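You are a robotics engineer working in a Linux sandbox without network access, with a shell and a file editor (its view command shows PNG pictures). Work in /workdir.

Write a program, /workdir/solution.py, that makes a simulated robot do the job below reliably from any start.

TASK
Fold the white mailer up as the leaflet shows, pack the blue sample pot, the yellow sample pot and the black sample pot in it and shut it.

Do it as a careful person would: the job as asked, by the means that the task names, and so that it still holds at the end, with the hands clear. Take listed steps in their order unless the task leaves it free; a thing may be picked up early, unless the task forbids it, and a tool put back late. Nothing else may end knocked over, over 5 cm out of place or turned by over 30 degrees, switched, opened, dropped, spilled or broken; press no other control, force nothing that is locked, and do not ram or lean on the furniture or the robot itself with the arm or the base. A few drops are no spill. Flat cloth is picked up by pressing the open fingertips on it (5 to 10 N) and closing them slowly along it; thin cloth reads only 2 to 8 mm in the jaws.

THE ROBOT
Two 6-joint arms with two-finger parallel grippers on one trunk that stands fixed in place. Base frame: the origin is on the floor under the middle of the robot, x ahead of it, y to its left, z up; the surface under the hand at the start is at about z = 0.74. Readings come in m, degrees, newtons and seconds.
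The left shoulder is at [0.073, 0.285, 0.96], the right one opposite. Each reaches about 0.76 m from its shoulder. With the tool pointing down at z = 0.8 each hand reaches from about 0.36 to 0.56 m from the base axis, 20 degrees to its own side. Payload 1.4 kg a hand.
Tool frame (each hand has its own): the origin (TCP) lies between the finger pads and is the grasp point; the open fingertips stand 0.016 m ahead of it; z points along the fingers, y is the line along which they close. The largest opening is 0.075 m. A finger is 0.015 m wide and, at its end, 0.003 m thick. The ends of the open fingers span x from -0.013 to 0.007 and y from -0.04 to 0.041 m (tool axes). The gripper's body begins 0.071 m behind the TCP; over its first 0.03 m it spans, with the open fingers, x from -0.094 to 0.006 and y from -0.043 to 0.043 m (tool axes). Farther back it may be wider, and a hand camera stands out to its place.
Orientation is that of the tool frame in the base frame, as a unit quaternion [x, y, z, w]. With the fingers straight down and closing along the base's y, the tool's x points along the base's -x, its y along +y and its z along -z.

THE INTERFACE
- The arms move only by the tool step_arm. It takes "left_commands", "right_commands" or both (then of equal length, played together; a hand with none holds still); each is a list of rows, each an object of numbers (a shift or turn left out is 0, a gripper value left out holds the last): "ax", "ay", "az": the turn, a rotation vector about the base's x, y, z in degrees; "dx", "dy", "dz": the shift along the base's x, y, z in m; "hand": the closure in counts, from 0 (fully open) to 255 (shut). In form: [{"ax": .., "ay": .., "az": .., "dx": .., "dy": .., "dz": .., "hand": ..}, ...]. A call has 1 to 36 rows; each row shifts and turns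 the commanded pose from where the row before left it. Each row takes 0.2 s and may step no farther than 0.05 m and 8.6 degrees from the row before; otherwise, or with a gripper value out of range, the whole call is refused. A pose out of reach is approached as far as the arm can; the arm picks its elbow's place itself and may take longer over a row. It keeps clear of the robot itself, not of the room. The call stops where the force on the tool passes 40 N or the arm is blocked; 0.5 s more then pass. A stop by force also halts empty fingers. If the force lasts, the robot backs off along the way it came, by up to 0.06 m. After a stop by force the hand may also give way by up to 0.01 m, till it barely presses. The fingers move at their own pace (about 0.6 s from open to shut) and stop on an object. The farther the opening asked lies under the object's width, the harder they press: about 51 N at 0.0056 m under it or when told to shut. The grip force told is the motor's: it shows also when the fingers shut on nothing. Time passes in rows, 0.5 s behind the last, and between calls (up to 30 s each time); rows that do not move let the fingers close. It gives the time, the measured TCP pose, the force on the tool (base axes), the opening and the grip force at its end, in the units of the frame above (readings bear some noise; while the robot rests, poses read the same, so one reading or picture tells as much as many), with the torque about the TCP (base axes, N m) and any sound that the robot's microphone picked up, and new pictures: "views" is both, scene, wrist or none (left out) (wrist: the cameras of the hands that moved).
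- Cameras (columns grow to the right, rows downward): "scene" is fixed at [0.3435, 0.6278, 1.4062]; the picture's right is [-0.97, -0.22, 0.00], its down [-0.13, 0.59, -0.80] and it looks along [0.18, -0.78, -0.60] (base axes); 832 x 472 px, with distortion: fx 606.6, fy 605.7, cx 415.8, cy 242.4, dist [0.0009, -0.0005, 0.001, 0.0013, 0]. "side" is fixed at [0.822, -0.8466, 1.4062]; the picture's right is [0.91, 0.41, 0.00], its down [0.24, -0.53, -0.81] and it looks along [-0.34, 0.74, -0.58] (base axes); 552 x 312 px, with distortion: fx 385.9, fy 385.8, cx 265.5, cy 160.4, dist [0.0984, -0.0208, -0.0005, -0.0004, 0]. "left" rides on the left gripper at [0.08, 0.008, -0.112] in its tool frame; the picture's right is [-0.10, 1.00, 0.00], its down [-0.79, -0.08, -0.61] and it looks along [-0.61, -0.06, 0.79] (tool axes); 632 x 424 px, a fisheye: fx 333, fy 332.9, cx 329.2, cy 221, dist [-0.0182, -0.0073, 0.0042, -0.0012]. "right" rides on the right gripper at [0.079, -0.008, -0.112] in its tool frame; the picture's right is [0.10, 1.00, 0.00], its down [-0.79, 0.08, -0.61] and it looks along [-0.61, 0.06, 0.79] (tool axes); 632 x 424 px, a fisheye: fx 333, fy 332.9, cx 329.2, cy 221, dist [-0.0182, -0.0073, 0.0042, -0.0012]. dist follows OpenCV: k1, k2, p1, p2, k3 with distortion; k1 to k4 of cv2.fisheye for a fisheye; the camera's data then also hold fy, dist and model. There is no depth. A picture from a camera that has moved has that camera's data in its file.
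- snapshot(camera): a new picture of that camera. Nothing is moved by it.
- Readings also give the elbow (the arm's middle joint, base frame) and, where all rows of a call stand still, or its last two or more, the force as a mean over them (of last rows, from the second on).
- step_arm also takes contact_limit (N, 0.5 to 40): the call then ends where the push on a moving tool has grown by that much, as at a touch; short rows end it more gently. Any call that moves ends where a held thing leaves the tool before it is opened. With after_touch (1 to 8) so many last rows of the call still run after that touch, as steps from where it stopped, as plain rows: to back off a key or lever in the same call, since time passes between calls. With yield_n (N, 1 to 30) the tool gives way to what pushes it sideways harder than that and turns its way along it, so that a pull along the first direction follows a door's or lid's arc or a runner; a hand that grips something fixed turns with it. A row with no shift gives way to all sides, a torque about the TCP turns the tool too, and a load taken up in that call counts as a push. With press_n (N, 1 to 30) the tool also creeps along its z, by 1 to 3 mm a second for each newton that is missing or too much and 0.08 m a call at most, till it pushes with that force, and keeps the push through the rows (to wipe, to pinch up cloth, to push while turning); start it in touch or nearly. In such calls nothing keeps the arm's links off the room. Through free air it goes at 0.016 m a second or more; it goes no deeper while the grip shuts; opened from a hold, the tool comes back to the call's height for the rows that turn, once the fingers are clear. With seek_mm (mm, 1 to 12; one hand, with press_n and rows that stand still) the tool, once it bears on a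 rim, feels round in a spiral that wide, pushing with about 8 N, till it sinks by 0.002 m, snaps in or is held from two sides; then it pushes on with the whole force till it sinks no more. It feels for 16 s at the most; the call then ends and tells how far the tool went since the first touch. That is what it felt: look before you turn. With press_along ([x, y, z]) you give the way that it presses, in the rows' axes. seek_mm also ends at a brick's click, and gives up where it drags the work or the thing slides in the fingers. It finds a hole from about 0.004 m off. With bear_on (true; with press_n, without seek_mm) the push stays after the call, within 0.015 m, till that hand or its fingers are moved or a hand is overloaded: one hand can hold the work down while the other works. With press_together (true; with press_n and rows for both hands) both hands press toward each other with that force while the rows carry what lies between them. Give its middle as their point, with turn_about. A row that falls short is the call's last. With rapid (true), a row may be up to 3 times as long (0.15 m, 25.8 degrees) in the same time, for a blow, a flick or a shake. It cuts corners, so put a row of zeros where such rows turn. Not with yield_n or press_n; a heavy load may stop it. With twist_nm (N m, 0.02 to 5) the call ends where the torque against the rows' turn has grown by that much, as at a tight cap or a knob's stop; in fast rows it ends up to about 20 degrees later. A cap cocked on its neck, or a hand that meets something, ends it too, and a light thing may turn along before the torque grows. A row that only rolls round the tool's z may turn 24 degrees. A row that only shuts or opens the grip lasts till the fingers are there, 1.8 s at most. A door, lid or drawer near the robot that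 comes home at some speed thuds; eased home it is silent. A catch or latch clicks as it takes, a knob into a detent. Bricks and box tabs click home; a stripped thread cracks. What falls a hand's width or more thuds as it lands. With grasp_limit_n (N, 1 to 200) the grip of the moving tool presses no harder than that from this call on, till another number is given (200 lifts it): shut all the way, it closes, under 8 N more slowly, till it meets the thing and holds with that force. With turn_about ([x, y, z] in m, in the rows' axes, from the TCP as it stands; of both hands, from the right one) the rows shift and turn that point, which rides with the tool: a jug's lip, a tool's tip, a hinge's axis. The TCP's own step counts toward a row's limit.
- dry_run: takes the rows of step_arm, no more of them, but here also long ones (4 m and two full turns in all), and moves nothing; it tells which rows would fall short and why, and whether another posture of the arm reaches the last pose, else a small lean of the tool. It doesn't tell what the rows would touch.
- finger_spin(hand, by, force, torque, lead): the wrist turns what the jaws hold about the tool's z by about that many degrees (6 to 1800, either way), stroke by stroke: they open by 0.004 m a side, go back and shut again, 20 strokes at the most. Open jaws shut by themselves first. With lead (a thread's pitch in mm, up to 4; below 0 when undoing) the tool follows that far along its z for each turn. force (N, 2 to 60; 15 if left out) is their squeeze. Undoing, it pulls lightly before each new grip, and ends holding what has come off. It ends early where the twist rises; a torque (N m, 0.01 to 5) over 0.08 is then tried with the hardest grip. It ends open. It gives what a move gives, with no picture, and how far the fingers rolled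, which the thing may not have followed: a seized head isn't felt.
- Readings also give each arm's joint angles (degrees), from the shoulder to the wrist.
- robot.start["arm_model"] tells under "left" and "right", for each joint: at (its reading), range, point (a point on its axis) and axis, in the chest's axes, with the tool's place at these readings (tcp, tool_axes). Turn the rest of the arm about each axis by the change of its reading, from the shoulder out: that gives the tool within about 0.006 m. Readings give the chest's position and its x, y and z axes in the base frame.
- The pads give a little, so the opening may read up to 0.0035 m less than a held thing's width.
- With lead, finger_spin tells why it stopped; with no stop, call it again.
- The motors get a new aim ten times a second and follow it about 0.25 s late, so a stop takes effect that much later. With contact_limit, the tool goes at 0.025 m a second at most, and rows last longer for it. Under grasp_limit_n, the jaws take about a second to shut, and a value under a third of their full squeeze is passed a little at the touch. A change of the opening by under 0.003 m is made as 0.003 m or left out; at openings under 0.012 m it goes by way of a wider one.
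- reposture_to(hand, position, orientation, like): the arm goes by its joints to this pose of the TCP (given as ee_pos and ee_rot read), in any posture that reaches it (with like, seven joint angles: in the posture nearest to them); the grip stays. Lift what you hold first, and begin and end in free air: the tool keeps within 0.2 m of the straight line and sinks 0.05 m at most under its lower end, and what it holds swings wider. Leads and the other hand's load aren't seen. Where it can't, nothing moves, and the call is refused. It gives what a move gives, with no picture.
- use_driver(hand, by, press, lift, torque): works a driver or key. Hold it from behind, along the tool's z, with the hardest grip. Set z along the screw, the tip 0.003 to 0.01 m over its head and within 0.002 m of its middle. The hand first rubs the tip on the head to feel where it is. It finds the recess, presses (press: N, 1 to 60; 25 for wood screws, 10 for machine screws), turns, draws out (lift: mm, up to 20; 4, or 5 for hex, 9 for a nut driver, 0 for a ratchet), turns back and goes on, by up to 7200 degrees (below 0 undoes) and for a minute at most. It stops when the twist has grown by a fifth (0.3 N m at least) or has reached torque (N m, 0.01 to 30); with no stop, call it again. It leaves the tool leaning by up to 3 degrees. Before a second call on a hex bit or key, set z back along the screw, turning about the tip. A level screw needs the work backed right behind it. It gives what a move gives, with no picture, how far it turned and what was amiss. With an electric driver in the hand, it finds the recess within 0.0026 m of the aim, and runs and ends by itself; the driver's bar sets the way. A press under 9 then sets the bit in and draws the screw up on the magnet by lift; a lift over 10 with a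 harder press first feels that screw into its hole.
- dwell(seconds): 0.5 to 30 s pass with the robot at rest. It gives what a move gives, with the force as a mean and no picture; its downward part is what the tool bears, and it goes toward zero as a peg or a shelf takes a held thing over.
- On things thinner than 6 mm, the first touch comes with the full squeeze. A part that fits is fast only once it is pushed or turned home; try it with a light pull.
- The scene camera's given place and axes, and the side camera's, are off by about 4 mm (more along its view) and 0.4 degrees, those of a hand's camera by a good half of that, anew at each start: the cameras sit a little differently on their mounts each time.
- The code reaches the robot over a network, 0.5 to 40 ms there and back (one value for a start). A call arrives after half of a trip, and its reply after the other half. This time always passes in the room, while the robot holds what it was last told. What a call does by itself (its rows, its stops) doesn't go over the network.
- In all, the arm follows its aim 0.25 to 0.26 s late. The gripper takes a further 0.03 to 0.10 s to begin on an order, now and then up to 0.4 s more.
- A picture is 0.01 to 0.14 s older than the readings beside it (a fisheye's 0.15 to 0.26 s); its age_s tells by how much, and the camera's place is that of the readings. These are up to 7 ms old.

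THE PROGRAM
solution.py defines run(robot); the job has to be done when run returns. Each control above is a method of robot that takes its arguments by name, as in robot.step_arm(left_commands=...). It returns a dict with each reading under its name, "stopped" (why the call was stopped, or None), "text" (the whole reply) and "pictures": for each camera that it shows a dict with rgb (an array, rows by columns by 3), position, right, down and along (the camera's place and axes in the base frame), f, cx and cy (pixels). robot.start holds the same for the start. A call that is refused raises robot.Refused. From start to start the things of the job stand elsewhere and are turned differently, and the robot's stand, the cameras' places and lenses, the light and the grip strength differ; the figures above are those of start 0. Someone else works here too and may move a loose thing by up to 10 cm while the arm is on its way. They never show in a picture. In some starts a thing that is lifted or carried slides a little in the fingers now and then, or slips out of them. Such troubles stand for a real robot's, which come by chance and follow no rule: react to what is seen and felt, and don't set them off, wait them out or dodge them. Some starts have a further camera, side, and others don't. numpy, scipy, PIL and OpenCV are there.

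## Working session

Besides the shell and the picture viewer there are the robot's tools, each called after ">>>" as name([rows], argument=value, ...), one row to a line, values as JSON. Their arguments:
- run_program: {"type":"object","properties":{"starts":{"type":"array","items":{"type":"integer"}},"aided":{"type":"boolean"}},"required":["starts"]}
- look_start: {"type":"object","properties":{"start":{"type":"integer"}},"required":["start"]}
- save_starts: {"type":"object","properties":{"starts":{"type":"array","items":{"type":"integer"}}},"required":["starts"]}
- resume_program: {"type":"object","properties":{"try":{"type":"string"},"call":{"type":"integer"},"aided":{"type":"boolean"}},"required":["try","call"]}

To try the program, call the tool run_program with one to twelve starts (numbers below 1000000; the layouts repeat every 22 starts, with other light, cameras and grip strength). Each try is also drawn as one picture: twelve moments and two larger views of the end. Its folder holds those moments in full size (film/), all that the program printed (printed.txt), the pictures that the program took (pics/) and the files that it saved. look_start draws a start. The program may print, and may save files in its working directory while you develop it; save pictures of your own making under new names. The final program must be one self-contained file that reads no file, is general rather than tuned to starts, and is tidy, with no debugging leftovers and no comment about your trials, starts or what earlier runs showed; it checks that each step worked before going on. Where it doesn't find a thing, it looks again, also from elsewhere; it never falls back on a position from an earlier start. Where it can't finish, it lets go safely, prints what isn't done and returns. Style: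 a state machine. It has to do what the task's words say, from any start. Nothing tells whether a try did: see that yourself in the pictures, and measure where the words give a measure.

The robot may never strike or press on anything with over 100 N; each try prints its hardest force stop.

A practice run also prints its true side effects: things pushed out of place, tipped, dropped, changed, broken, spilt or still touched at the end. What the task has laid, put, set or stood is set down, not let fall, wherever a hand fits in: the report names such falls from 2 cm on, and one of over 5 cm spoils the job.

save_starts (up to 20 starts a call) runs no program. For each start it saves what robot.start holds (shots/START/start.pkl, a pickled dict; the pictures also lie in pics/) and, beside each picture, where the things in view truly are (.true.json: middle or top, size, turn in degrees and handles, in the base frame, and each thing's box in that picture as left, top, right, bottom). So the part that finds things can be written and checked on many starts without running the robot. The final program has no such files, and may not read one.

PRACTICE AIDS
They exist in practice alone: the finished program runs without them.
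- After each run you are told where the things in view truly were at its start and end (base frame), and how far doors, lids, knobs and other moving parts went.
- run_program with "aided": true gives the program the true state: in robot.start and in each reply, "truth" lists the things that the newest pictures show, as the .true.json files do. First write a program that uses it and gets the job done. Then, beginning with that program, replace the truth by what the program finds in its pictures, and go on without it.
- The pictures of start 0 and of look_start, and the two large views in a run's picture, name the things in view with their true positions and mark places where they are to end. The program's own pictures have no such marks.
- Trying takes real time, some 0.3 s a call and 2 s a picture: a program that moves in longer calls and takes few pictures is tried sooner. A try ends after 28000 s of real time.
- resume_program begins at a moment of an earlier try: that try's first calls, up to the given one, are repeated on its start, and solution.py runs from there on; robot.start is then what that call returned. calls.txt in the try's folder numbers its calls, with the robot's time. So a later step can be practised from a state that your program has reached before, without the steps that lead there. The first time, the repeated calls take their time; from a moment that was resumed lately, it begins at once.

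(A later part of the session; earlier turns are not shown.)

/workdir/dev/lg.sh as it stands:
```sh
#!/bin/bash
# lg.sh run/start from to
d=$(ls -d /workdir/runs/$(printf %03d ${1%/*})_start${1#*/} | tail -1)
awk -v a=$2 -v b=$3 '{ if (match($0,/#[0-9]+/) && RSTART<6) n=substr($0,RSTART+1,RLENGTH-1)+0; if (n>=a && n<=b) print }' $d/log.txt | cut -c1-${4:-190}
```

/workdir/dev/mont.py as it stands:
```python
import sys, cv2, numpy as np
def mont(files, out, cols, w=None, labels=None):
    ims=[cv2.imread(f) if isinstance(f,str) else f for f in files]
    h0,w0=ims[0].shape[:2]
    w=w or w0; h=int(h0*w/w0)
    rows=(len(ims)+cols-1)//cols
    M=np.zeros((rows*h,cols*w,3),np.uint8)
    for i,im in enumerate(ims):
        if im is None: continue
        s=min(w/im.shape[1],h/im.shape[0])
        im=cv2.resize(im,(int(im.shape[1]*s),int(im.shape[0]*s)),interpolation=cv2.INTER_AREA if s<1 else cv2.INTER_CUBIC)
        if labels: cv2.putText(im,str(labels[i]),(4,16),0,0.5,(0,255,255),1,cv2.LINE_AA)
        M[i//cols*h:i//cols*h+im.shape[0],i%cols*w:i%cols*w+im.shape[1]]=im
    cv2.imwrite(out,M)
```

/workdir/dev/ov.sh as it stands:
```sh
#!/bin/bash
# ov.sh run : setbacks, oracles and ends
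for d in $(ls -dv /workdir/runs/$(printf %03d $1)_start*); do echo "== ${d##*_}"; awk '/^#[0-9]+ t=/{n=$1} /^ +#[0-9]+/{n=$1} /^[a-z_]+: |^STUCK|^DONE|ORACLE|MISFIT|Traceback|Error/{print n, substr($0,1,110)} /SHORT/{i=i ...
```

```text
truly, at the end (base frame, m): white mailer middle [0.449, 0.045, 0.741], turned -81.0 degrees; blue sample pot middle [0.461, 0.078, 0.755], turned -174.0 degrees; white mailer inside top [0.452, 0.046, 0.743], turned -81.0 degrees; white mailer left wall top middle [0.435, 0.134, 0.805], turned to 80.4 degrees (shut 90.0, open 0.0); white mailer left front ear middle [0.401, 0.129, 0.772], turned to 89.5 degrees (shut 90.0, open 0.0); white mailer left outer wall middle [0.434, 0.137, 0.773], turned to 89.6 degrees (shut 90.0, open 0.0); white mailer left inner wall middle [0.435, 0.13, 0.775], turned to 98.8 degrees (shut 90.0, open 0.0); white mailer left lid wing middle [0.437, 0.121, 0.779], turned to 103.2 degrees (shut 90.0, open 0.0); white mailer left back ear middle [0.468, 0.139, 0.771], turned to 89.6 degrees (shut 90.0, open 0.0); white mailer lid middle [0.449, 0.045, 0.802], turned to 91.1 degrees (shut 90.0, open 0.0); white mailer front wall middle [0.387, 0.036, 0.773], turned to 89.2 degrees (shut 90.0, open 0.0); white mailer tuck flap middle [0.39, 0.036, 0.772], turned to 88.5 degrees (shut 90.0, open 0.0); white mailer right front ear middle [0.428, -0.049, 0.772], turned to 89.5 degrees (shut 90.0, open 0.0); white mailer right wall top middle [0.462, -0.044, 0.805], turned to 82.1 degrees (shut 90.0, open 0.0); white mailer right outer wall middle [0.463, -0.048, 0.773], turned to 89.6 degrees (shut 90.0, open 0.0); white mailer back wall middle [0.509, 0.054, 0.773], turned to 91.1 degrees (shut 90.0, open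 0.0)
truly, parts that move: white mailer left front ear turns from 90 (shut) to 0 (open) degrees: -0 at the start, -28.1 to 150.9 on the way, 89.5 at the end; white mailer front wall turns from 90 (shut) to 0 (open) degrees: 0 at the start, 0 to 148.5 on the way, 89.2 at the end; white mailer left outer wall turns from 90 (shut) to 0 (open) degrees: 0 at the start, 0 to 90.4 on the way, 89.6 at the end; white mailer left wall top turns from 90 (shut) to 0 (open) degrees: 0 at the start, 0 to 98.1 on the way, 80.4 at the end; white mailer left inner wall turns from 90 (shut) to 0 (open) degrees: 0 at the start, 0 to 110.8 on the way, 98.8 at the end; white mailer left back ear turns from 90 (shut) to 0 (open) degrees: 0 at the start, 0 to 153.7 on the way, 89.6 at the end; white mailer right front ear turns from 90 (shut) to 0 (open) degrees: -0 at the start, -28.1 to 147 on the way, 89.5 at the end; white mailer right inner wall turns from 90 (shut) to 0 (open) degrees: 0 at the start, -0.1 to 110.2 on the way, 97.2 at the end
DONE #502 t=926 real=1220 end

start 58: the program ran to its end; ended at 875 s after 483 calls; force stops 0; side effects: none; picture: runs/100_start58/film.png
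truly, at the start (base frame, m): white mailer middle [0.505, 0.151, 0.741], turned 147.0 degrees; blue sample pot middle [0.425, 0.482, 0.752], turned 77.0 degrees; white mailer inside top [0.503, 0.148, 0.743], turned 147.0 degrees; yellow sample pot middle [0.349, -0.338, 0.752], turned -98.0 degrees; black sample pot middle [0.583, -0.189, 0.752], turned 148.0 degrees; white mailer right inner wall middle [0.342, 0.257, 0.741], turned to 0.0 degrees (shut 90.0, open 0.0); white mailer right wall top middle [0.371, 0.238, 0.741], turned to 0.0 degrees (shut 90.0, open 0.0); white mailer right outer wall middle [0.4, 0.219, 0.741], turned to 0.0 degrees (shut 90.0, open 0.0); white mailer right back ear middle [0.356, 0.138, 0.741], turned to 0.0 degrees (shut 90.0, open 0.0); white mailer right front ear middle [0.456, 0.292, 0.741], turned to -0.0 degrees (shut 90.0, open 0.0); white mailer tuck flap middle [0.356, -0.077, 0.741], turned to -0.0 degrees (shut 90.0, open 0.0); white mailer right lid wing middle [0.315, 0.053, 0.741], turned to 0.0 degrees (shut 90.0, open 0.0); white mailer back wall middle [0.454, 0.073, 0.741], turned to -0.0 degrees (shut 90.0, open 0.0); white mailer front wall middle [0.555, 0.229, 0.741], turned to 0.0 degrees (shut 90.0, open 0.0); white mailer lid middle [0.404, -0.003, 0.741], turned to -0.0 degrees (shut 90.0, open 0.0); white mailer left lid wing middle [0.492, -0.062, 0.741], turned to 0.0 degrees (shut 90.0, open 0.0)
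truly, at the end (base frame, m): white mailer middle [0.446, 0.063, 0.741], turned -80.0 degrees; blue sample pot middle [0.461, 0.096, 0.755], turned 63.0 degrees; white mailer inside top [0.45, 0.064, 0.743], turned -80.0 degrees; yellow sample pot middle [0.474, 0.038, 0.755], turned -79.0 degrees; white mailer left wall top middle [0.43, 0.152, 0.805], turned to 84.4 degrees (shut 90.0, open 0.0); white mailer left front ear middle [0.396, 0.145, 0.772], turned to 89.5 degrees (shut 90.0, open 0.0); white mailer left outer wall middle [0.429, 0.155, 0.773], turned to 89.6 degrees (shut 90.0, open 0.0); white mailer left inner wall middle [0.431, 0.148, 0.774], turned to 94.9 degrees (shut 90.0, open 0.0); white mailer left lid wing middle [0.433, 0.138, 0.779], turned to 103.2 degrees (shut 90.0, open 0.0); white mailer left back ear middle [0.463, 0.158, 0.771], turned to 89.6 degrees (shut 90.0, open 0.0); white mailer lid middle [0.447, 0.063, 0.802], turned to 91.1 degrees (shut 90.0, open 0.0); white mailer front wall middle [0.385, 0.052, 0.773], turned to 89.2 degrees (shut 90.0, open 0.0); white mailer tuck flap middle [0.388, 0.052, 0.772], turned to 88.5 degrees (shut 90.0, open 0.0); white mailer right front ear middle [0.428, -0.032, 0.772], turned to 89.5 degrees (shut 90.0, open 0.0); white mailer right wall top middle [0.462, -0.026, 0.805], turned to 82.6 degrees (shut 90.0, open 0.0); white mailer right outer wall middle [0.463, -0.029, 0.773], turned to 89.6 degrees (shut 90.0, open 0.0)
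truly, parts that move: white mailer right inner wall turns from 90 (shut) to 0 (open) degrees: 0 at the start, 0 to 111.1 on the way, 96.7 at the end; white mailer right wall top turns from 90 (shut) to 0 (open) degrees: 0 at the start, 0 to 98.2 on the way, 82.6 at the end; white mailer right outer wall turns from 90 (shut) to 0 (open) degrees: 0 at the start, -0.1 to 90.4 on the way, 89.6 at the end; white mailer right back ear turns from 90 (shut) to 0 (open) degrees: 0 at the start, 0 to 154.1 on the way, 89.6 at the end; white mailer right front ear turns from 90 (shut) to 0 (open) degrees: -0 at the start, -25.3 to 150.5 on the way, 89.5 at the end; white mailer tuck flap turns from 90 (shut) to 0 (open) degrees: -0 at the start, -0 to 115.2 on the way, 88.5 at the end; white mailer right lid wing turns from 90 (shut) to 0 (open) degrees: 0 at the start, 0 to 172 on the way, 103.3 at the end; white mailer back wall turns from 90 (shut) to 0 (open) degrees: -0 at the start, -0.2 to 91.2 on the way, 91.2 at the end
DONE #483 t=875 real=1199 end

start 59: the program ran to its end; ended at 1010 s after 557 calls; force stops 0; side effects: none; picture: runs/100_start59/film.png
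truly, at the start (base frame, m): white mailer middle [0.462, -0.026, 0.741], turned -42.0 degrees; blue sample pot middle [0.417, 0.255, 0.752], turned 78.0 degrees; white mailer inside top [0.465, -0.023, 0.743], turned -42.0 degrees; yellow sample pot middle [0.507, -0.317, 0.752], turned 128.0 degrees; black sample pot middle [0.338, -0.285, 0.752], turned -110.0 degrees; white mailer right front ear middle [0.488, -0.173, 0.741], turned to -0.0 degrees (shut 90.0, open 0.0); white mailer left inner wall middle [0.319, 0.104, 0.741], turned to 0.0 degrees (shut 90.0, open 0.0); white mailer left wall top middle [0.344, 0.081, 0.741], turned to 0.0 degrees (shut 90.0, open 0.0); white mailer left front ear middle [0.314, -0.015, 0.741], turned to -0.0 degrees (shut 90.0, open 0.0); white mailer left outer wall middle [0.37, 0.058, 0.741], turned to 0.0 degrees (shut 90.0, open 0.0); white mailer front wall middle [0.4, -0.095, 0.741], turned to 0.0 degrees (shut 90.0, open 0.0); white mailer left back ear middle [0.437, 0.121, 0.741], turned to 0.0 degrees (shut 90.0, open 0.0); white mailer right outer wall middle [0.555, -0.11, 0.741], turned to 0.0 degrees (shut 90.0, open 0.0); white mailer right wall top middle [0.581, -0.134, 0.741], turned to 0.0 degrees (shut 90.0, open 0.0); white mailer right inner wall middle [0.606, -0.157, 0.741], turned to 0.0 degrees (shut 90.0, open 0.0); white mailer back wall middle [0.525, 0.043, 0.741], turned to -0.0 degrees (shut 90.0, open 0.0)
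truly, at the end (base frame, m): white mailer middle [0.45, 0.048, 0.741], turned -82.0 degrees; blue sample pot middle [0.464, 0.077, 0.755], turned 94.0 degrees; white mailer inside top [0.454, 0.048, 0.743], turned -82.0 degrees; yellow sample pot middle [0.471, 0.024, 0.755], turned 138.0 degrees; black sample pot middle [0.43, 0.045, 0.755], turned -102.0 degrees; white mailer left wall top middle [0.437, 0.137, 0.805], turned to 79.7 degrees (shut 90.0, open 0.0); white mailer left front ear middle [0.403, 0.132, 0.772], turned to 89.6 degrees (shut 90.0, open 0.0); white mailer left outer wall middle [0.436, 0.14, 0.773], turned to 89.6 degrees (shut 90.0, open 0.0); white mailer left inner wall middle [0.437, 0.133, 0.775], turned to 99.6 degrees (shut 90.0, open 0.0); white mailer left lid wing middle [0.439, 0.123, 0.779], turned to 103.2 degrees (shut 90.0, open 0.0); white mailer left back ear middle [0.47, 0.142, 0.771], turned to 89.6 degrees (shut 90.0, open 0.0); white mailer lid middle [0.45, 0.048, 0.802], turned to 91.1 degrees (shut 90.0, open 0.0); white mailer front wall middle [0.389, 0.039, 0.773], turned to 89.3 degrees (shut 90.0, open 0.0); white mailer tuck flap middle [0.392, 0.039, 0.772], turned to 88.4 degrees (shut 90.0, open 0.0); white mailer right front ear middle [0.429, -0.047, 0.772], turned to 89.5 degrees (shut 90.0, open 0.0); white mailer right wall top middle [0.463, -0.042, 0.805], turned to 80.8 degrees (shut 90.0, open 0.0)
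truly, parts that move: white mailer right front ear turns from 90 (shut) to 0 (open) degrees: -0 at the start, -24.5 to 147.8 on the way, 89.5 at the end; white mailer left inner wall turns from 90 (shut) to 0 (open) degrees: 0 at the start, -0.1 to 111 on the way, 99.6 at the end; white mailer left wall top turns from 90 (shut) to 0 (open) degrees: 0 at the start, -0.1 to 98.3 on the way, 79.7 at the end; white mailer left front ear turns from 90 (shut) to 0 (open) degrees: -0 at the start, -24.5 to 148.7 on the way, 89.6 at the end; white mailer left outer wall turns from 90 (shut) to 0 (open) degrees: 0 at the start, 0 to 90.4 on the way, 89.6 at the end; white mailer front wall turns from 90 (shut) to 0 (open) degrees: 0 at the start, 0 to 146.8 on the way, 89.3 at the end; white mailer left back ear turns from 90 (shut) to 0 (open) degrees: 0 at the start, 0 to 153.7 on the way, 89.6 at the end; white mailer right outer wall turns from 90 (shut) to 0 (open) degrees: 0 at the start, 0 to 90.4 on the way, 89.6 at the end
DONE #557 t=1010 real=1338 end

start 60: the program ran to its end; ended at 856 s after 470 calls; force stops 0; side effects: none; picture: runs/100_start60/film.png
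truly, at the start (base frame, m): white mailer middle [0.488, -0.087, 0.741], turned -17.0 degrees; blue sample pot middle [0.256, 0.108, 0.752], turned 177.0 degrees; white mailer inside top [0.489, -0.084, 0.743], turned -17.0 degrees; yellow sample pot middle [0.372, -0.419, 0.752], turned -121.0 degrees; black sample pot middle [0.571, -0.359, 0.752], turned 36.0 degrees; white mailer left inner wall middle [0.303, -0.031, 0.741], turned to 0.0 degrees (shut 90.0, open 0.0); white mailer left wall top middle [0.335, -0.041, 0.741], turned to 0.0 degrees (shut 90.0, open 0.0); white mailer left outer wall middle [0.369, -0.051, 0.741], turned to 0.0 degrees (shut 90.0, open 0.0); white mailer left back ear middle [0.403, 0.035, 0.741], turned to 0.0 degrees (shut 90.0, open 0.0); white mailer left front ear middle [0.349, -0.141, 0.741], turned to -0.0 degrees (shut 90.0, open 0.0); white mailer left lid wing middle [0.441, 0.121, 0.741], turned to 0.0 degrees (shut 90.0, open 0.0); white mailer back wall middle [0.515, 0.002, 0.741], turned to -0.0 degrees (shut 90.0, open 0.0); white mailer front wall middle [0.461, -0.176, 0.741], turned to 0.0 degrees (shut 90.0, open 0.0); white mailer lid middle [0.542, 0.089, 0.741], turned to -0.0 degrees (shut 90.0, open 0.0); white mailer right front ear middle [0.574, -0.209, 0.741], turned to -0.0 degrees (shut 90.0, open 0.0); white mailer tuck flap middle [0.568, 0.173, 0.741], turned to -0.0 degrees (shut 90.0, open 0.0)
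truly, at the end (base frame, m): white mailer middle [0.447, 0.051, 0.741], turned -81.0 degrees; blue sample pot middle [0.464, 0.081, 0.755], turned -98.0 degrees; white mailer inside top [0.451, 0.051, 0.743], turned -81.0 degrees; black sample pot middle [0.423, 0.048, 0.755], turned 50.0 degrees; white mailer left wall top middle [0.432, 0.14, 0.805], turned to 79.5 degrees (shut 90.0, open 0.0); white mailer left outer wall middle [0.432, 0.143, 0.773], turned to 89.7 degrees (shut 90.0, open 0.0); white mailer left inner wall middle [0.433, 0.136, 0.775], turned to 99.7 degrees (shut 90.0, open 0.0); white mailer left lid wing middle [0.435, 0.126, 0.779], turned to 103.2 degrees (shut 90.0, open 0.0); white mailer left back ear middle [0.465, 0.145, 0.771], turned to 89.6 degrees (shut 90.0, open 0.0); white mailer lid middle [0.447, 0.051, 0.802], turned to 91.0 degrees (shut 90.0, open 0.0); white mailer front wall middle [0.386, 0.041, 0.773], turned to 89.2 degrees (shut 90.0, open 0.0); white mailer tuck flap middle [0.389, 0.041, 0.772], turned to 88.6 degrees (shut 90.0, open 0.0); white mailer right front ear middle [0.427, -0.044, 0.772], turned to 89.5 degrees (shut 90.0, open 0.0); white mailer right wall top middle [0.461, -0.038, 0.805], turned to 80.5 degrees (shut 90.0, open 0.0); white mailer right outer wall middle [0.462, -0.042, 0.773], turned to 89.6 degrees (shut 90.0, open 0.0); white mailer back wall middle [0.507, 0.06, 0.773], turned to 91.2 degrees (shut 90.0, open 0.0)
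truly, parts that move: white mailer left inner wall turns from 90 (shut) to 0 (open) degrees: 0 at the start, 0 to 109.2 on the way, 99.7 at the end; white mailer left wall top turns from 90 (shut) to 0 (open) degrees: 0 at the start, 0 to 98 on the way, 79.5 at the end; white mailer left outer wall turns from 90 (shut) to 0 (open) degrees: 0 at the start, 0 to 90.4 on the way, 89.7 at the end; white mailer left back ear turns from 90 (shut) to 0 (open) degrees: 0 at the start, 0 to 154 on the way, 89.6 at the end; white mailer left front ear turns from 90 (shut) to 0 (open) degrees: -0 at the start, -31.5 to 150.3 on the way, 89.6 at the end; white mailer left lid wing turns from 90 (shut) to 0 (open) degrees: 0 at the start, 0 to 172 on the way, 103.2 at the end; white mailer back wall turns from 90 (shut) to 0 (open) degrees: -0 at the start, -0.2 to 91.2 on the way, 91.2 at the end; white mailer front wall turns from 90 (shut) to 0 (open) degrees: 0 at the start, 0 to 149.4 on the way, 89.2 at the end
DONE #470 t=856 real=1201 end

start 63: the program ran to its end; ended at 891 s after 503 calls; force stops 0; side effects: none; picture: runs/100_start63/film.png
truly, at the start (base frame, m): white mailer middle [0.394, -0.077, 0.741], turned -58.0 degrees; blue sample pot middle [0.426, 0.182, 0.752], turned 51.0 degrees; white mailer inside top [0.397, -0.074, 0.743], turned -58.0 degrees; yellow sample pot middle [0.3, -0.312, 0.752], turned 85.0 degrees; black sample pot middle [0.354, -0.438, 0.752], turned 166.0 degrees; white mailer left front ear middle [0.254, -0.025, 0.741], turned to -0.0 degrees (shut 90.0, open 0.0); white mailer left outer wall middle [0.328, 0.03, 0.741], turned to 0.0 degrees (shut 90.0, open 0.0); white mailer left wall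 top middle [0.31, 0.059, 0.741], turned to 0.0 degrees (shut 90.0, open 0.0); white mailer left inner wall middle [0.291, 0.088, 0.741], turned to 0.0 degrees (shut 90.0, open 0.0); white mailer front wall middle [0.315, -0.126, 0.741], turned to 0.0 degrees (shut 90.0, open 0.0); white mailer left back ear middle [0.41, 0.072, 0.741], turned to 0.0 degrees (shut 90.0, open 0.0); white mailer back wall middle [0.473, -0.027, 0.741], turned to -0.0 degrees (shut 90.0, open 0.0); white mailer right front ear middle [0.378, -0.225, 0.741], turned to -0.0 degrees (shut 90.0, open 0.0); white mailer left lid wing middle [0.496, 0.111, 0.741], turned to 0.0 degrees (shut 90.0, open 0.0); white mailer right outer wall middle [0.46, -0.183, 0.741], turned to 0.0 degrees (shut 90.0, open 0.0); white mailer lid middle [0.551, 0.021, 0.741], turned to -0.0 degrees (shut 90.0, open 0.0)
truly, at the end (base frame, m): white mailer middle [0.441, 0.046, 0.741], turned -81.0 degrees; blue sample pot middle [0.454, 0.077, 0.755], turned 78.0 degrees; yellow sample pot middle [0.464, 0.022, 0.755], turned 65.0 degrees; black sample pot middle [0.417, 0.042, 0.755], turned -156.0 degrees; white mailer left wall top middle [0.427, 0.135, 0.805], turned to 81.9 degrees (shut 90.0, open 0.0); white mailer left front ear middle [0.393, 0.13, 0.772], turned to 89.5 degrees (shut 90.0, open 0.0); white mailer left outer wall middle [0.427, 0.138, 0.773], turned to 89.6 degrees (shut 90.0, open 0.0); white mailer left inner wall middle [0.428, 0.131, 0.774], turned to 97.4 degrees (shut 90.0, open 0.0); white mailer left lid wing middle [0.43, 0.122, 0.779], turned to 103.2 degrees (shut 90.0, open 0.0); white mailer left back ear middle [0.46, 0.14, 0.771], turned to 89.6 degrees (shut 90.0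, open 0.0); white mailer lid middle [0.442, 0.046, 0.802], turned to 91.0 degrees (shut 90.0, open 0.0); white mailer front wall middle [0.38, 0.037, 0.773], turned to 89.2 degrees (shut 90.0, open 0.0); white mailer tuck flap middle [0.383, 0.037, 0.772], turned to 88.6 degrees (shut 90.0, open 0.0); white mailer right front ear middle [0.421, -0.048, 0.772], turned to 89.5 degrees (shut 90.0, open 0.0); white mailer right wall top middle [0.455, -0.043, 0.805], turned to 83.1 degrees (shut 90.0, open 0.0); white mailer back wall middle [0.501, 0.055, 0.773], turned to 91.2 degrees (shut 90.0, open 0.0)
truly, parts that move: white mailer left front ear turns from 90 (shut) to 0 (open) degrees: -0 at the start, -26.4 to 147.7 on the way, 89.5 at the end; white mailer left outer wall turns from 90 (shut) to 0 (open) degrees: 0 at the start, -0.1 to 90.4 on the way, 89.6 at the end; white mailer left wall top turns from 90 (shut) to 0 (open) degrees: 0 at the start, 0 to 98.4 on the way, 81.9 at the end; white mailer left inner wall turns from 90 (shut) to 0 (open) degrees: 0 at the start, 0 to 99.8 on the way, 97.4 at the end; white mailer front wall turns from 90 (shut) to 0 (open) degrees: 0 at the start, 0 to 147.6 on the way, 89.2 at the end; white mailer left back ear turns from 90 (shut) to 0 (open) degrees: 0 at the start, 0 to 153.1 on the way, 89.6 at the end; white mailer back wall turns from 90 (shut) to 0 (open) degrees: -0 at the start, -0.3 to 91.2 on the way, 91.2 at the end; white mailer right front ear turns from 90 (shut) to 0 (open) degrees: -0 at the start, -26.4 to 151 on the way, 89.5 at the end
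DONE #503 t=891 real=1231 end

start 64: the program ran to its end; ended at 912 s after 508 calls; force stops 0; side effects: none; picture: runs/100_start64/film.png
truly, at the start (base frame, m): white mailer middle [0.555, 0.092, 0.741], turned 79.0 degrees; blue sample pot middle [0.473, 0.445, 0.752], turned 128.0 degrees; white mailer inside top [0.551, 0.092, 0.743], turned 79.0 degrees; yellow sample pot middle [0.563, -0.227, 0.752], turned -98.0 degrees; black sample pot middle [0.657, -0.267, 0.752], turned 25.0 degrees; white mailer tuck flap middle [0.288, 0.144, 0.741], turned to -0.0 degrees (shut 90.0, open 0.0); white mailer lid middle [0.374, 0.127, 0.741], turned to -0.0 degrees (shut 90.0, open 0.0); white mailer left lid wing middle [0.353, 0.024, 0.741], turned to 0.0 degrees (shut 90.0, open 0.0); white mailer right lid wing middle [0.393, 0.231, 0.741], turned to 0.0 degrees (shut 90.0, open 0.0); white mailer back wall middle [0.463, 0.109, 0.741], turned to -0.0 degrees (shut 90.0, open 0.0); white mailer left back ear middle [0.442, -0.006, 0.741], turned to 0.0 degrees (shut 90.0, open 0.0); white mailer right back ear middle [0.487, 0.224, 0.741], turned to 0.0 degrees (shut 90.0, open 0.0); white mailer left outer wall middle [0.531, -0.031, 0.741], turned to 0.0 degrees (shut 90.0, open 0.0); white mailer right outer wall middle [0.579, 0.214, 0.741], turned to 0.0 degrees (shut 90.0, open 0.0); white mailer left wall top middle [0.524, -0.065, 0.741], turned to 0.0 degrees (shut 90.0, open 0.0); white mailer right wall top middle [0.585, 0.249, 0.741], turned to 0.0 degrees (shut 90.0, open 0.0)
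truly, at the end (base frame, m): white mailer middle [0.446, 0.041, 0.741], turned -80.0 degrees; blue sample pot middle [0.461, 0.073, 0.755], turned 119.0 degrees; white mailer inside top [0.45, 0.042, 0.743], turned -80.0 degrees; yellow sample pot middle [0.465, 0.015, 0.755], turned -99.0 degrees; black sample pot middle [0.422, 0.035, 0.755], turned 34.0 degrees; white mailer left wall top middle [0.43, 0.13, 0.805], turned to 80.1 degrees (shut 90.0, open 0.0); white mailer left front ear middle [0.396, 0.124, 0.772], turned to 89.5 degrees (shut 90.0, open 0.0); white mailer left outer wall middle [0.43, 0.133, 0.773], turned to 89.6 degrees (shut 90.0, open 0.0); white mailer left inner wall middle [0.431, 0.126, 0.775], turned to 99.1 degrees (shut 90.0, open 0.0); white mailer left lid wing middle [0.433, 0.117, 0.779], turned to 103.2 degrees (shut 90.0, open 0.0); white mailer left back ear middle [0.463, 0.136, 0.771], turned to 89.6 degrees (shut 90.0, open 0.0); white mailer lid middle [0.446, 0.041, 0.802], turned to 91.0 degrees (shut 90.0, open 0.0); white mailer front wall middle [0.385, 0.03, 0.773], turned to 89.2 degrees (shut 90.0, open 0.0); white mailer tuck flap middle [0.388, 0.031, 0.772], turned to 88.5 degrees (shut 90.0, open 0.0); white mailer right front ear middle [0.427, -0.054, 0.772], turned to 89.5 degrees (shut 90.0, open 0.0); white mailer right wall top middle [0.461, -0.048, 0.805], turned to 80.5 degrees (shut 90.0, open 0.0)
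truly, parts that move: white mailer tuck flap turns from 90 (shut) to 0 (open) degrees: -0 at the start, -0 to 115.2 on the way, 88.5 at the end; white mailer lid turns from 90 (shut) to 0 (open) degrees: -0 at the start, -1.1 to 91.1 on the way, 91 at the end; white mailer left lid wing turns from 90 (shut) to 0 (open) degrees: 0 at the start, -0.1 to 172 on the way, 103.2 at the end; white mailer right lid wing turns from 90 (shut) to 0 (open) degrees: 0 at the start, 0 to 172 on the way, 103.2 at the end; white mailer back wall turns from 90 (shut) to 0 (open) degrees: -0 at the start, -0.3 to 91.2 on the way, 91.2 at the end; white mailer left back ear turns from 90 (shut) to 0 (open) degrees: 0 at the start, 0 to 154.2 on the way, 89.6 at the end; white mailer right back ear turns from 90 (shut) to 0 (open) degrees: 0 at the start, 0 to 153.5 on the way, 89.6 at the end; white mailer left outer wall turns from 90 (shut) to 0 (open) degrees: 0 at the start, 0 to 90.4 on the way, 89.6 at the end
DONE #508 t=912 real=1251 end

start 65: the program ran to its end; ended at 842 s after 455 calls; force stops 0; side effects: none; picture: runs/100_start65/film.png
truly, at the start (base frame, m): white mailer middle [0.446, -0.058, 0.741], turned 4.0 degrees; blue sample pot middle [0.27, 0.347, 0.752], turned 133.0 degrees; white mailer inside top [0.445, -0.054, 0.743], turned 4.0 degrees; yellow sample pot middle [0.394, -0.329, 0.752], turned -12.0 degrees; black sample pot middle [0.429, -0.26, 0.752], turned -172.0 degrees; white mailer left front ear middle [0.334, -0.157, 0.741], turned to -0.0 degrees (shut 90.0, open 0.0); white mailer front wall middle [0.452, -0.151, 0.741], turned to 0.0 degrees (shut 90.0, open 0.0); white mailer left back ear middle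 [0.323, 0.026, 0.741], turned to 0.0 degrees (shut 90.0, open 0.0); white mailer left outer wall middle [0.321, -0.066, 0.741], turned to 0.0 degrees (shut 90.0, open 0.0); white mailer left lid wing middle [0.329, 0.12, 0.741], turned to 0.0 degrees (shut 90.0, open 0.0); white mailer left wall top middle [0.286, -0.068, 0.741], turned to 0.0 degrees (shut 90.0, open 0.0); white mailer left inner wall middle [0.252, -0.07, 0.741], turned to 0.0 degrees (shut 90.0, open 0.0); white mailer lid middle [0.434, 0.126, 0.741], turned to -0.0 degrees (shut 90.0, open 0.0); white mailer back wall middle [0.44, 0.035, 0.741], turned to -0.0 degrees (shut 90.0, open 0.0); white mailer right front ear middle [0.569, -0.142, 0.741], turned to -0.0 degrees (shut 90.0, open 0.0); white mailer tuck flap middle [0.429, 0.213, 0.741], turned to -0.0 degrees (shut 90.0, open 0.0)
truly, at the end (base frame, m): white mailer middle [0.45, 0.043, 0.741], turned -80.0 degrees; blue sample pot middle [0.466, 0.077, 0.755], turned 98.0 degrees; white mailer inside top [0.454, 0.044, 0.743], turned -80.0 degrees; yellow sample pot middle [0.478, 0.021, 0.755], turned 4.0 degrees; black sample pot middle [0.426, 0.038, 0.755], turned -165.0 degrees; white mailer left wall top middle [0.433, 0.132, 0.805], turned to 81.3 degrees (shut 90.0, open 0.0); white mailer left front ear middle [0.4, 0.125, 0.772], turned to 89.5 degrees (shut 90.0, open 0.0); white mailer left outer wall middle [0.433, 0.135, 0.773], turned to 89.6 degrees (shut 90.0, open 0.0); white mailer left inner wall middle [0.434, 0.128, 0.775], turned to 97.9 degrees (shut 90.0, open 0.0); white mailer left lid wing middle [0.436, 0.119, 0.779], turned to 103.2 degrees (shut 90.0, open 0.0); white mailer left back ear middle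 [0.466, 0.138, 0.771], turned to 89.6 degrees (shut 90.0, open 0.0); white mailer lid middle [0.45, 0.043, 0.802], turned to 91.1 degrees (shut 90.0, open 0.0); white mailer front wall middle [0.389, 0.032, 0.773], turned to 89.2 degrees (shut 90.0, open 0.0); white mailer tuck flap middle [0.392, 0.032, 0.772], turned to 88.5 degrees (shut 90.0, open 0.0); white mailer right front ear middle [0.432, -0.052, 0.772], turned to 89.5 degrees (shut 90.0, open 0.0); white mailer right wall top middle [0.466, -0.046, 0.805], turned to 81.3 degrees (shut 90.0, open 0.0)
truly, parts that move: white mailer left front ear turns from 90 (shut) to 0 (open) degrees: -0 at the start, -29.2 to 149.7 on the way, 89.5 at the end; white mailer front wall turns from 90 (shut) to 0 (open) degrees: 0 at the start, 0 to 148.9 on the way, 89.2 at the end; white mailer left back ear turns from 90 (shut) to 0 (open) degrees: 0 at the start, 0 to 154 on the way, 89.6 at the end; white mailer left outer wall turns from 90 (shut) to 0 (open) degrees: 0 at the start, 0 to 90.4 on the way, 89.6 at the end; white mailer left lid wing turns from 90 (shut) to 0 (open) degrees: 0 at the start, 0 to 172 on the way, 103.2 at the end; white mailer left wall top turns from 90 (shut) to 0 (open) degrees: 0 at the start, 0 to 98 on the way, 81.3 at the end; white mailer left inner wall turns from 90 (shut) to 0 (open) degrees: 0 at the start, 0 to 111.3 on the way, 97.9 at the end; white mailer lid turns from 90 (shut) to 0 (open) degrees: -0 at the start, -1.4 to 91.1 on the way, 91.1 at the end
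DONE #455 t=842 real=1243 end
```

```bash
cd /workdir; dev/ov.sh 100 | cut -c1-150; for d in runs/100_start*; do n=$(grep -n -m1 '== roll_side' $d/log.txt | cut -d: -f1); [ -n "$n" ] && { echo -n "${d##*_} "; sed -n "$n,+12p" $d/log.txt | grep -m1 'look' | cut -c1-110; }; done; dev/lg.sh 100/56 78 125 160 | grep -v true
```

```text
== start53
#196   MISFIT pose[-5.5 -0.2  0.6]
#205   MISFIT pose[-5.6 -0.6  0.1]
#307  right hand SHORT: row 9 (row 9: joint 4 at its end (1 is at the shoulder); short by 0.02 m and 6.0 degrees)
#309  right hand SHORT: row 6 (row 6: joint 4 at its end (1 is at the shoulder); short by 0.007 m and 6.0 degrees)
#311 raise_back_wall: the ear is not in the jaws
#315  right hand SHORT: row 4 (row 4: joint 4 at its end (1 is at the shoulder); short by 0.02 m and 0.0 degrees)
#317  right hand SHORT: row 2 (row 2: joint 4 at its end (1 is at the shoulder); short by 0.009 m and 8.0 degrees)
#324  right hand SHORT: row 9 (row 9: joint 4 at its end (1 is at the shoulder); short by 0.019 m and 7.0 degrees)
#327 raise_back_wall: the ear is not in the jaws
#331  right hand SHORT: row 4 (row 4: joint 4 at its end (1 is at the shoulder); short by 0.011 m and 0.0 degrees)
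#333  right hand SHORT: row 1 (row 1: joint 4 at its end (1 is at the shoulder); short by 0.009 m and 7.0 degrees)
#343  right hand SHORT: row 10 (row 10: joint 4 at its end (1 is at the shoulder); short by 0.013 m and 5.0 degrees)
#466  right hand SHORT: row 9 (row 9: the arm can't take that pose from this posture; short by 0.007 m and 1.0 degrees)
#488   MISFIT lW 84/103 rW 71/103 
#489 DONE
== start54
#130 turn_blank: stopped in row 10 (left hand): the force on the tool passed its limit at 40 N (the readings are fr
#200   MISFIT lfe 2/-11 
#478   MISFIT lW 84/103 rW 84/103 
#490   MISFIT rW 84/103 pose[-1.4 -6.3 -0.8]
#491 DONE
== start55
#84 clear_pots: the black pot is not where it was seen
#193   MISFIT lfe 0/-12 
#201   MISFIT lfe -0/-12 
#470   MISFIT lW 84/103 rW 84/103 
#482   MISFIT rW 71/103 
#483 DONE
== start56
#119 clear_pots: the black pot is not where it was seen
    x7
#294 STUCK clear_pots it kept failing
== start57
#173 raise_front_wall: stopped in row 5 (right hand): the force on the tool passed its limit at 40 N (the readings 
#185 raise_front_wall: stopped in row 1 (right hand): the force on the tool passed its limit at 40 N (the readings 
#215   MISFIT lfe 0/-12 rfe 2/-12 
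#489   MISFIT l 85/91 lW 84/103 rW 84/103 pose[-0.7 -5.8 -0.1]
#501   MISFIT lW 84/103 rW 70/103 
#502 DONE
== start58
#482   MISFIT lW 84/103 rW 84/103 
#483 DONE
== start59
#102 clear_pots: the blue pot is not in the jaws
#269 fold_back_ear: the right back ear does not stay up
#273  right hand SHORT: row 6 (row 6: joint 4 at its end (1 is at the shoulder); short by 0.011 m and 0.0 degrees)
#310   MISFIT rfe 79/86 
#494 ! left hand SHORT: row 8 (row 8: joint 6 at its end (1 is at the shoulder); short by 0.003 m and 2.0 degrees)
#496 ! left hand SHORT: row 1 (row 1: joint 6 at its end (1 is at the shoulder); short by 0.011 m and 1.0 degrees)
#544   MISFIT lW 74/103 rW 84/103 pose[-2.  -6.2 -0.6]
#556   MISFIT lW 74/103 pose[-1.6 -5.6 -0.6]
#557 DONE
== start60
#168   MISFIT lfe 0/-14 rfe 0/-14 
#176   MISFIT lfe -0/-14 rfe 0/-14 
#179   MISFIT lfe -1/-14 rfe -0/-14 
    x2
#197   MISFIT lfe -1/-14 rfe -1/-14 
    x2
#219   MISFIT lfe -1/-14 
    x6
#382 pack_pots: the pot slipped out
#469   MISFIT lW 84/103 rW 71/103 
#470 DONE
== start61
#234   MISFIT lfe 1/-12 
#242   MISFIT lfe 0/-12 rfe 1/-12 
#245   MISFIT rfe 1/-12 
    x3
#414  right hand SHORT: row 6 (row 6: the arm would meet the robot's body; short by 0.012 m and 0.0 degrees)
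#416  right hand SHORT: row 1 (row 1: the arm would meet the robot's body; short by 0.014 m and 6.0 degrees)
#514   MISFIT lW 84/103 rW 84/103 
#526   MISFIT lW 84/103 rW 81/103 
#527 DONE
== start63
#502   MISFIT lW 84/103 rW 72/103 
#503 DONE
== start64
#214   MISFIT lfe 0/-12 rfe 1/-12 
#495   MISFIT rW 84/103 
#507   MISFIT rW 71/103 
#508 DONE
== start65
#169   MISFIT lfe 0/-12 rfe 0/-12 
#177   MISFIT lfe -0/-12 
#442   MISFIT lW 84/103 rW 81/103 
#455 DONE
start53   #355 look (392 -4 -3) moved(-0 -4 -3) sup 0.76 err[-1.9  0.1  0. ] lbe 93/82 row 38/36
start54   #341 look (391 -5 6) moved(-1 -5 6) sup 0.69 err[ 2.5  0.3 -0.3] low 44/44 rfe 90/84
start55   #334 look (390 11 -8) moved(-2 11 -8) sup 0.78 err[ 0.2 -0.3  0.3] row 42/42
start57   #356 look (389 4 -6) moved(-3 4 -6) sup 0.81 err[-0.6 -1.4 -0.4] lfe 95/88 row 41/42
start58   #350 look (389 -9 7) moved(-3 -9 7) sup 0.68 err[-0.6 -0.3  0.2] low 43/43
start59   #400 look (389 12 -11) moved(-3 12 -11) sup 0.81 err[ 1.5  0.6 -0.2] row 45/44
start60   #309 look (388 10 -7) moved(-4 10 -7) sup 0.84 err[-0.6 -0.4 -0. ] lfe 93/88 row 44/44
start61   #375 look (388 9 -9) moved(-4 9 -9) sup 0.76 err[ 1.7  2.7 -0.2] row 42/43
start63   #365 look (390 7 -8) moved(-2 7 -8) sup 0.81 err[0.2 1.8 0.2] row 45/44
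start64   #355 look (389 10 -7) moved(-3 10 -7) sup 0.74 err[-0.3 -3.4 -0. ] row 42/43
start65   #310 look (382 9 -10) moved(-10 9 -10) sup 0.80 err[-0.6  0.1 -0.3] row 44/44
   #80 l(-13 277 189) o(-36 5 0.2) e(0 2 -1) F(-5 3 -2) w75.0 r(-179 -303 190) o(3 5 0.1) e(1 -1 -0) F(-6 2 -3) w74.9
   #84 l(36 209 189) o(-31 28 0.1) e(0 0 -1) F(1 -1 1) w75.0 r(-102 -271 189) o(-1 28 -0.1) e(2 0 -1) F(2 -1 1) w74.9
   #88 l(73 332 188) o(3 28 -0.1) e(1 -1 -2) F(-5 0 -2) w75.0 r(-137 -394 190) o(-36 28 0.3) e(2 2 0) F(-3 1 -2) w74.9
  #91 pots far 825.0 blue(567 351)err(-0 -6) yellow(618 -189)err(0 2) black(706 -172)err(-0 6)
   #92 r(95 -272 75) o(-7 33 -0.0) e(-1 -2 2) F(-3 0 0) w74.9
   #94 r(121 -271 12) o(-7 33 0.1) e(2 -2 5) F(0 0 1) w74.9
   #95 r(120 -271 8) o(-7 33 0.2) e(1 -3 1) F(4 0 1) w41.5
   #96 r(24 -459 39) o(-28 32 0.1) e(-1 1 -7) F(-7 4 -0) w41.5
   #97 r(27 -461 8) o(-28 33 0.1) e(1 -0 2) F(-2 2 1) w41.5
   #98 r(27 -460 81) o(-28 33 0.2) e(1 1 -5) F(-3 2 -2) w75.0
#98 t=141 real=207 == clear_pots right
   #99 l(-34 242 188) o(44 12 -0.0) e(4 1 -2) F(2 -1 1) w75.0 r(-183 -262 190) o(-77 12 0.3) e(0 -2 -0) F(-2 -1 -2) w75.0
   #103 l(59 285 190) o(-11 28 0.1) e(0 -0 0) F(0 -1 0) w75.0 r(-127 -346 189) o(-21 28 -0.3) e(-1 1 -1) F(-1 0 0) w75.0
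   #107 l(-12 277 189) o(-36 5 -0.2) e(1 2 -1) F(3 -2 2) w75.0 r(-180 -306 190) o(3 5 0.2) e(1 -3 -0) F(4 -1 1) w75.0
   #111 l(37 210 187) o(-31 27 0.1) e(1 1 -3) F(1 -1 1) w75.0 r(-105 -277 188) o(-2 28 -0.1) e(-0 -4 -2) F(1 0 0) w75.0
   #115 l(71 330 189) o(3 28 -0.4) e(-1 -3 -1) F(-2 0 -1) w75.0 r(-140 -399 189) o(-36 28 0.4) e(-0 -2 -1) F(-1 1 -0) w75.0
  #118 pots far 825.0 blue(567 351)err(-0 -6) yellow(584 -395)err(3 4) black(706 -172)err(-0 6)
   #119 r(187 -280 74) o(-7 51 0.1) e(-1 -2 -1) F(-3 1 0) w75.0
clear_pots: the black pot is not where it was seen
   #121 l(43 330 239) o(3 28 -0.4) e(0 1 -3) F(3 1 -1) w75.0
   #122 l(43 330 239) o(3 28 -0.5) e(-0 0 -0) F(1 0 2) w75.0
   #123 l(-11 334 161) o(-16 15 0.0) e(-1 -2 1) F(1 -0 1) w75.0
   #124 r(142 -279 111) o(-7 51 0.2) e(2 -2 -2) F(9 0 -0) w75.0
   #125 r(142 -280 122) o(-7 50 0.2) e(-1 -1 -8) F(-0 0 -1) w75.0
```

```bash
cd /workdir; python3 dev/sv.py 100/56 117-120 -c 2 -w 630; sed -n '190,264p' src/p2_vision.py
```

```text
['117 right', '118 scene', '120 right']
def from_above(picture, points):
    """The colours at a grid of points, as red, green and blue layers; NaN where not in view."""
    pixels = picture.project(points)
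    clear = picture.unblocked(points)
    return [np.where(clear, picture.read(picture.rgb[..., k], pixels), np.nan) for k in range(3)]


def ring_mean(layer, inner, outer, pitch):
    steps = np.arange(-(outer // pitch), outer // pitch + 1) * pitch
    radius = np.hypot(*np.meshgrid(steps, steps))
    kernel = np.float32((radius >= inner) & (radius <= outer))
    return cv2.filter2D(np.nan_to_num(layer).astype(np.float32), -1, kernel / kernel.sum())


def pot_scores(picture, points, pitch, colour):
    """How much each point looks like the middle of that pot's cap: a label in a coloured ring."""
    red, green, blue = from_above(picture, points)
    high = np.maximum(np.maximum(red, green), blue)
    low = np.minimum(np.minimum(red, green), blue)
    tint = {'blue': 5 * (np.minimum(blue - red - 0.3 * high, blue - green - 0.05 * high)) / high,
            'yellow': 5 * (np.minimum(green - blue - 0.2 * high, red - green + 0.05)) / high,
            'black': np.minimum(6 * (0.42 - high), 25 * (0.07 - green + red))}[colour]
    tint = np.clip(tint, 0, 1)
    label = np.clip(4 * (low - 0.5 * (high - low) - 0.3), 0, 1)
    ring = ring_mean(tint, 16.5, 21, pitch) - ring_mean(tint, 32, 40, pitch)
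    middle = ring_mean(label, 0, 15, pitch) - ring_mean(label, 16.5, 21, pitch)
    steep = np.clip((unit(picture.pose.p - points)[..., 2] - 0.35) / 0.25, 0, 1)
    return steep * np.maximum(ring, 0) * (0.35 + 0.65 * np.maximum(middle, 0))


def find_pot(pictures, colour, points, pitch, allowed=True):
    """The likeliest place of a pot among a grid of points, and its score from 0 to 1."""
    scores = np.array([pot_scores(picture, points, pitch, colour) for picture in pictures])
    scores = scores * allowed
    total = gaussian_filter(scores ** 2, (0, 6 / pitch, 6 / pitch)).sum(0)
    near = np.linalg.norm(points - points.reshape(-1, 3)[total.argmax()], axis=-1) < 15
    best = max(scores * near, key=np.max)
    weights = np.maximum(best - 0.8 * best.max(), 0)[..., None] + 1e-12
    return (points * weights).sum((0, 1))[:2] / weights.sum(), best.max()


class Table:
    """The table top's extent, and where on it something else stands."""
    PITCH = 5.0
    POINTS = grid(100, 950, -700, 700, PITCH)

    def __init__(self, pictures, mailer, known):
        bare = np.zeros(self.POINTS.shape[:2], bool)
        for picture in pictures:
            red, green, blue = from_above(picture, self.POINTS)
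            bare |= (green > 1.15 * red) & (green > 1.04 * blue) & (green > 0.15)
        bare = cv2.morphologyEx(np.uint8(bare), cv2.MORPH_OPEN, np.ones((3, 3)))
        if not bare.any():
            raise Stuck('the table was not found')
        extent = np.zeros_like(bare)
        flat = mailer.pose.inv() @ self.POINTS
        loose = np.any([within(panel, flat, 20) for panel in PANELS.values()], 0)
        for place in known:
            loose |= np.linalg.norm(self.POINTS[..., :2] - place, axis=-1) < 50
        labels = cv2.connectedComponents(np.uint8(bare | loose))[1]
        top = bare & (labels == np.bincount(labels[bare > 0]).argmax())
        cv2.fillConvexPoly(extent, cv2.convexHull(cv2.findNonZero(top)), 1)
        free = cv2.morphologyEx(np.uint8(top | loose), cv2.MORPH_CLOSE, np.ones((7, 7)))
        self.inside = cv2.distanceTransform(extent, cv2.DIST_L2, 5) * self.PITCH
        self.room = cv2.distanceTransform(free & extent, cv2.DIST_L2, 5) * self.PITCH
        x, y = self.POINTS[..., 0], self.POINTS[..., 1]
        behind = np.uint8((free == 0) & (x > 550))
        self.far = x[(behind > 0) & (abs(y) < 300)].min(initial=950)
        self.inside *= 1 - cv2.morphologyEx(behind, cv2.MORPH_OPEN, np.ones((17, 17)))

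    def value(self, layer, points):
        cells = (np.asarray(points)[..., :2] - self.POINTS[0, 0, :2]) / self.PITCH
        return map_coordinates(layer, np.moveaxis(cells, -1, 0), order=1)
```

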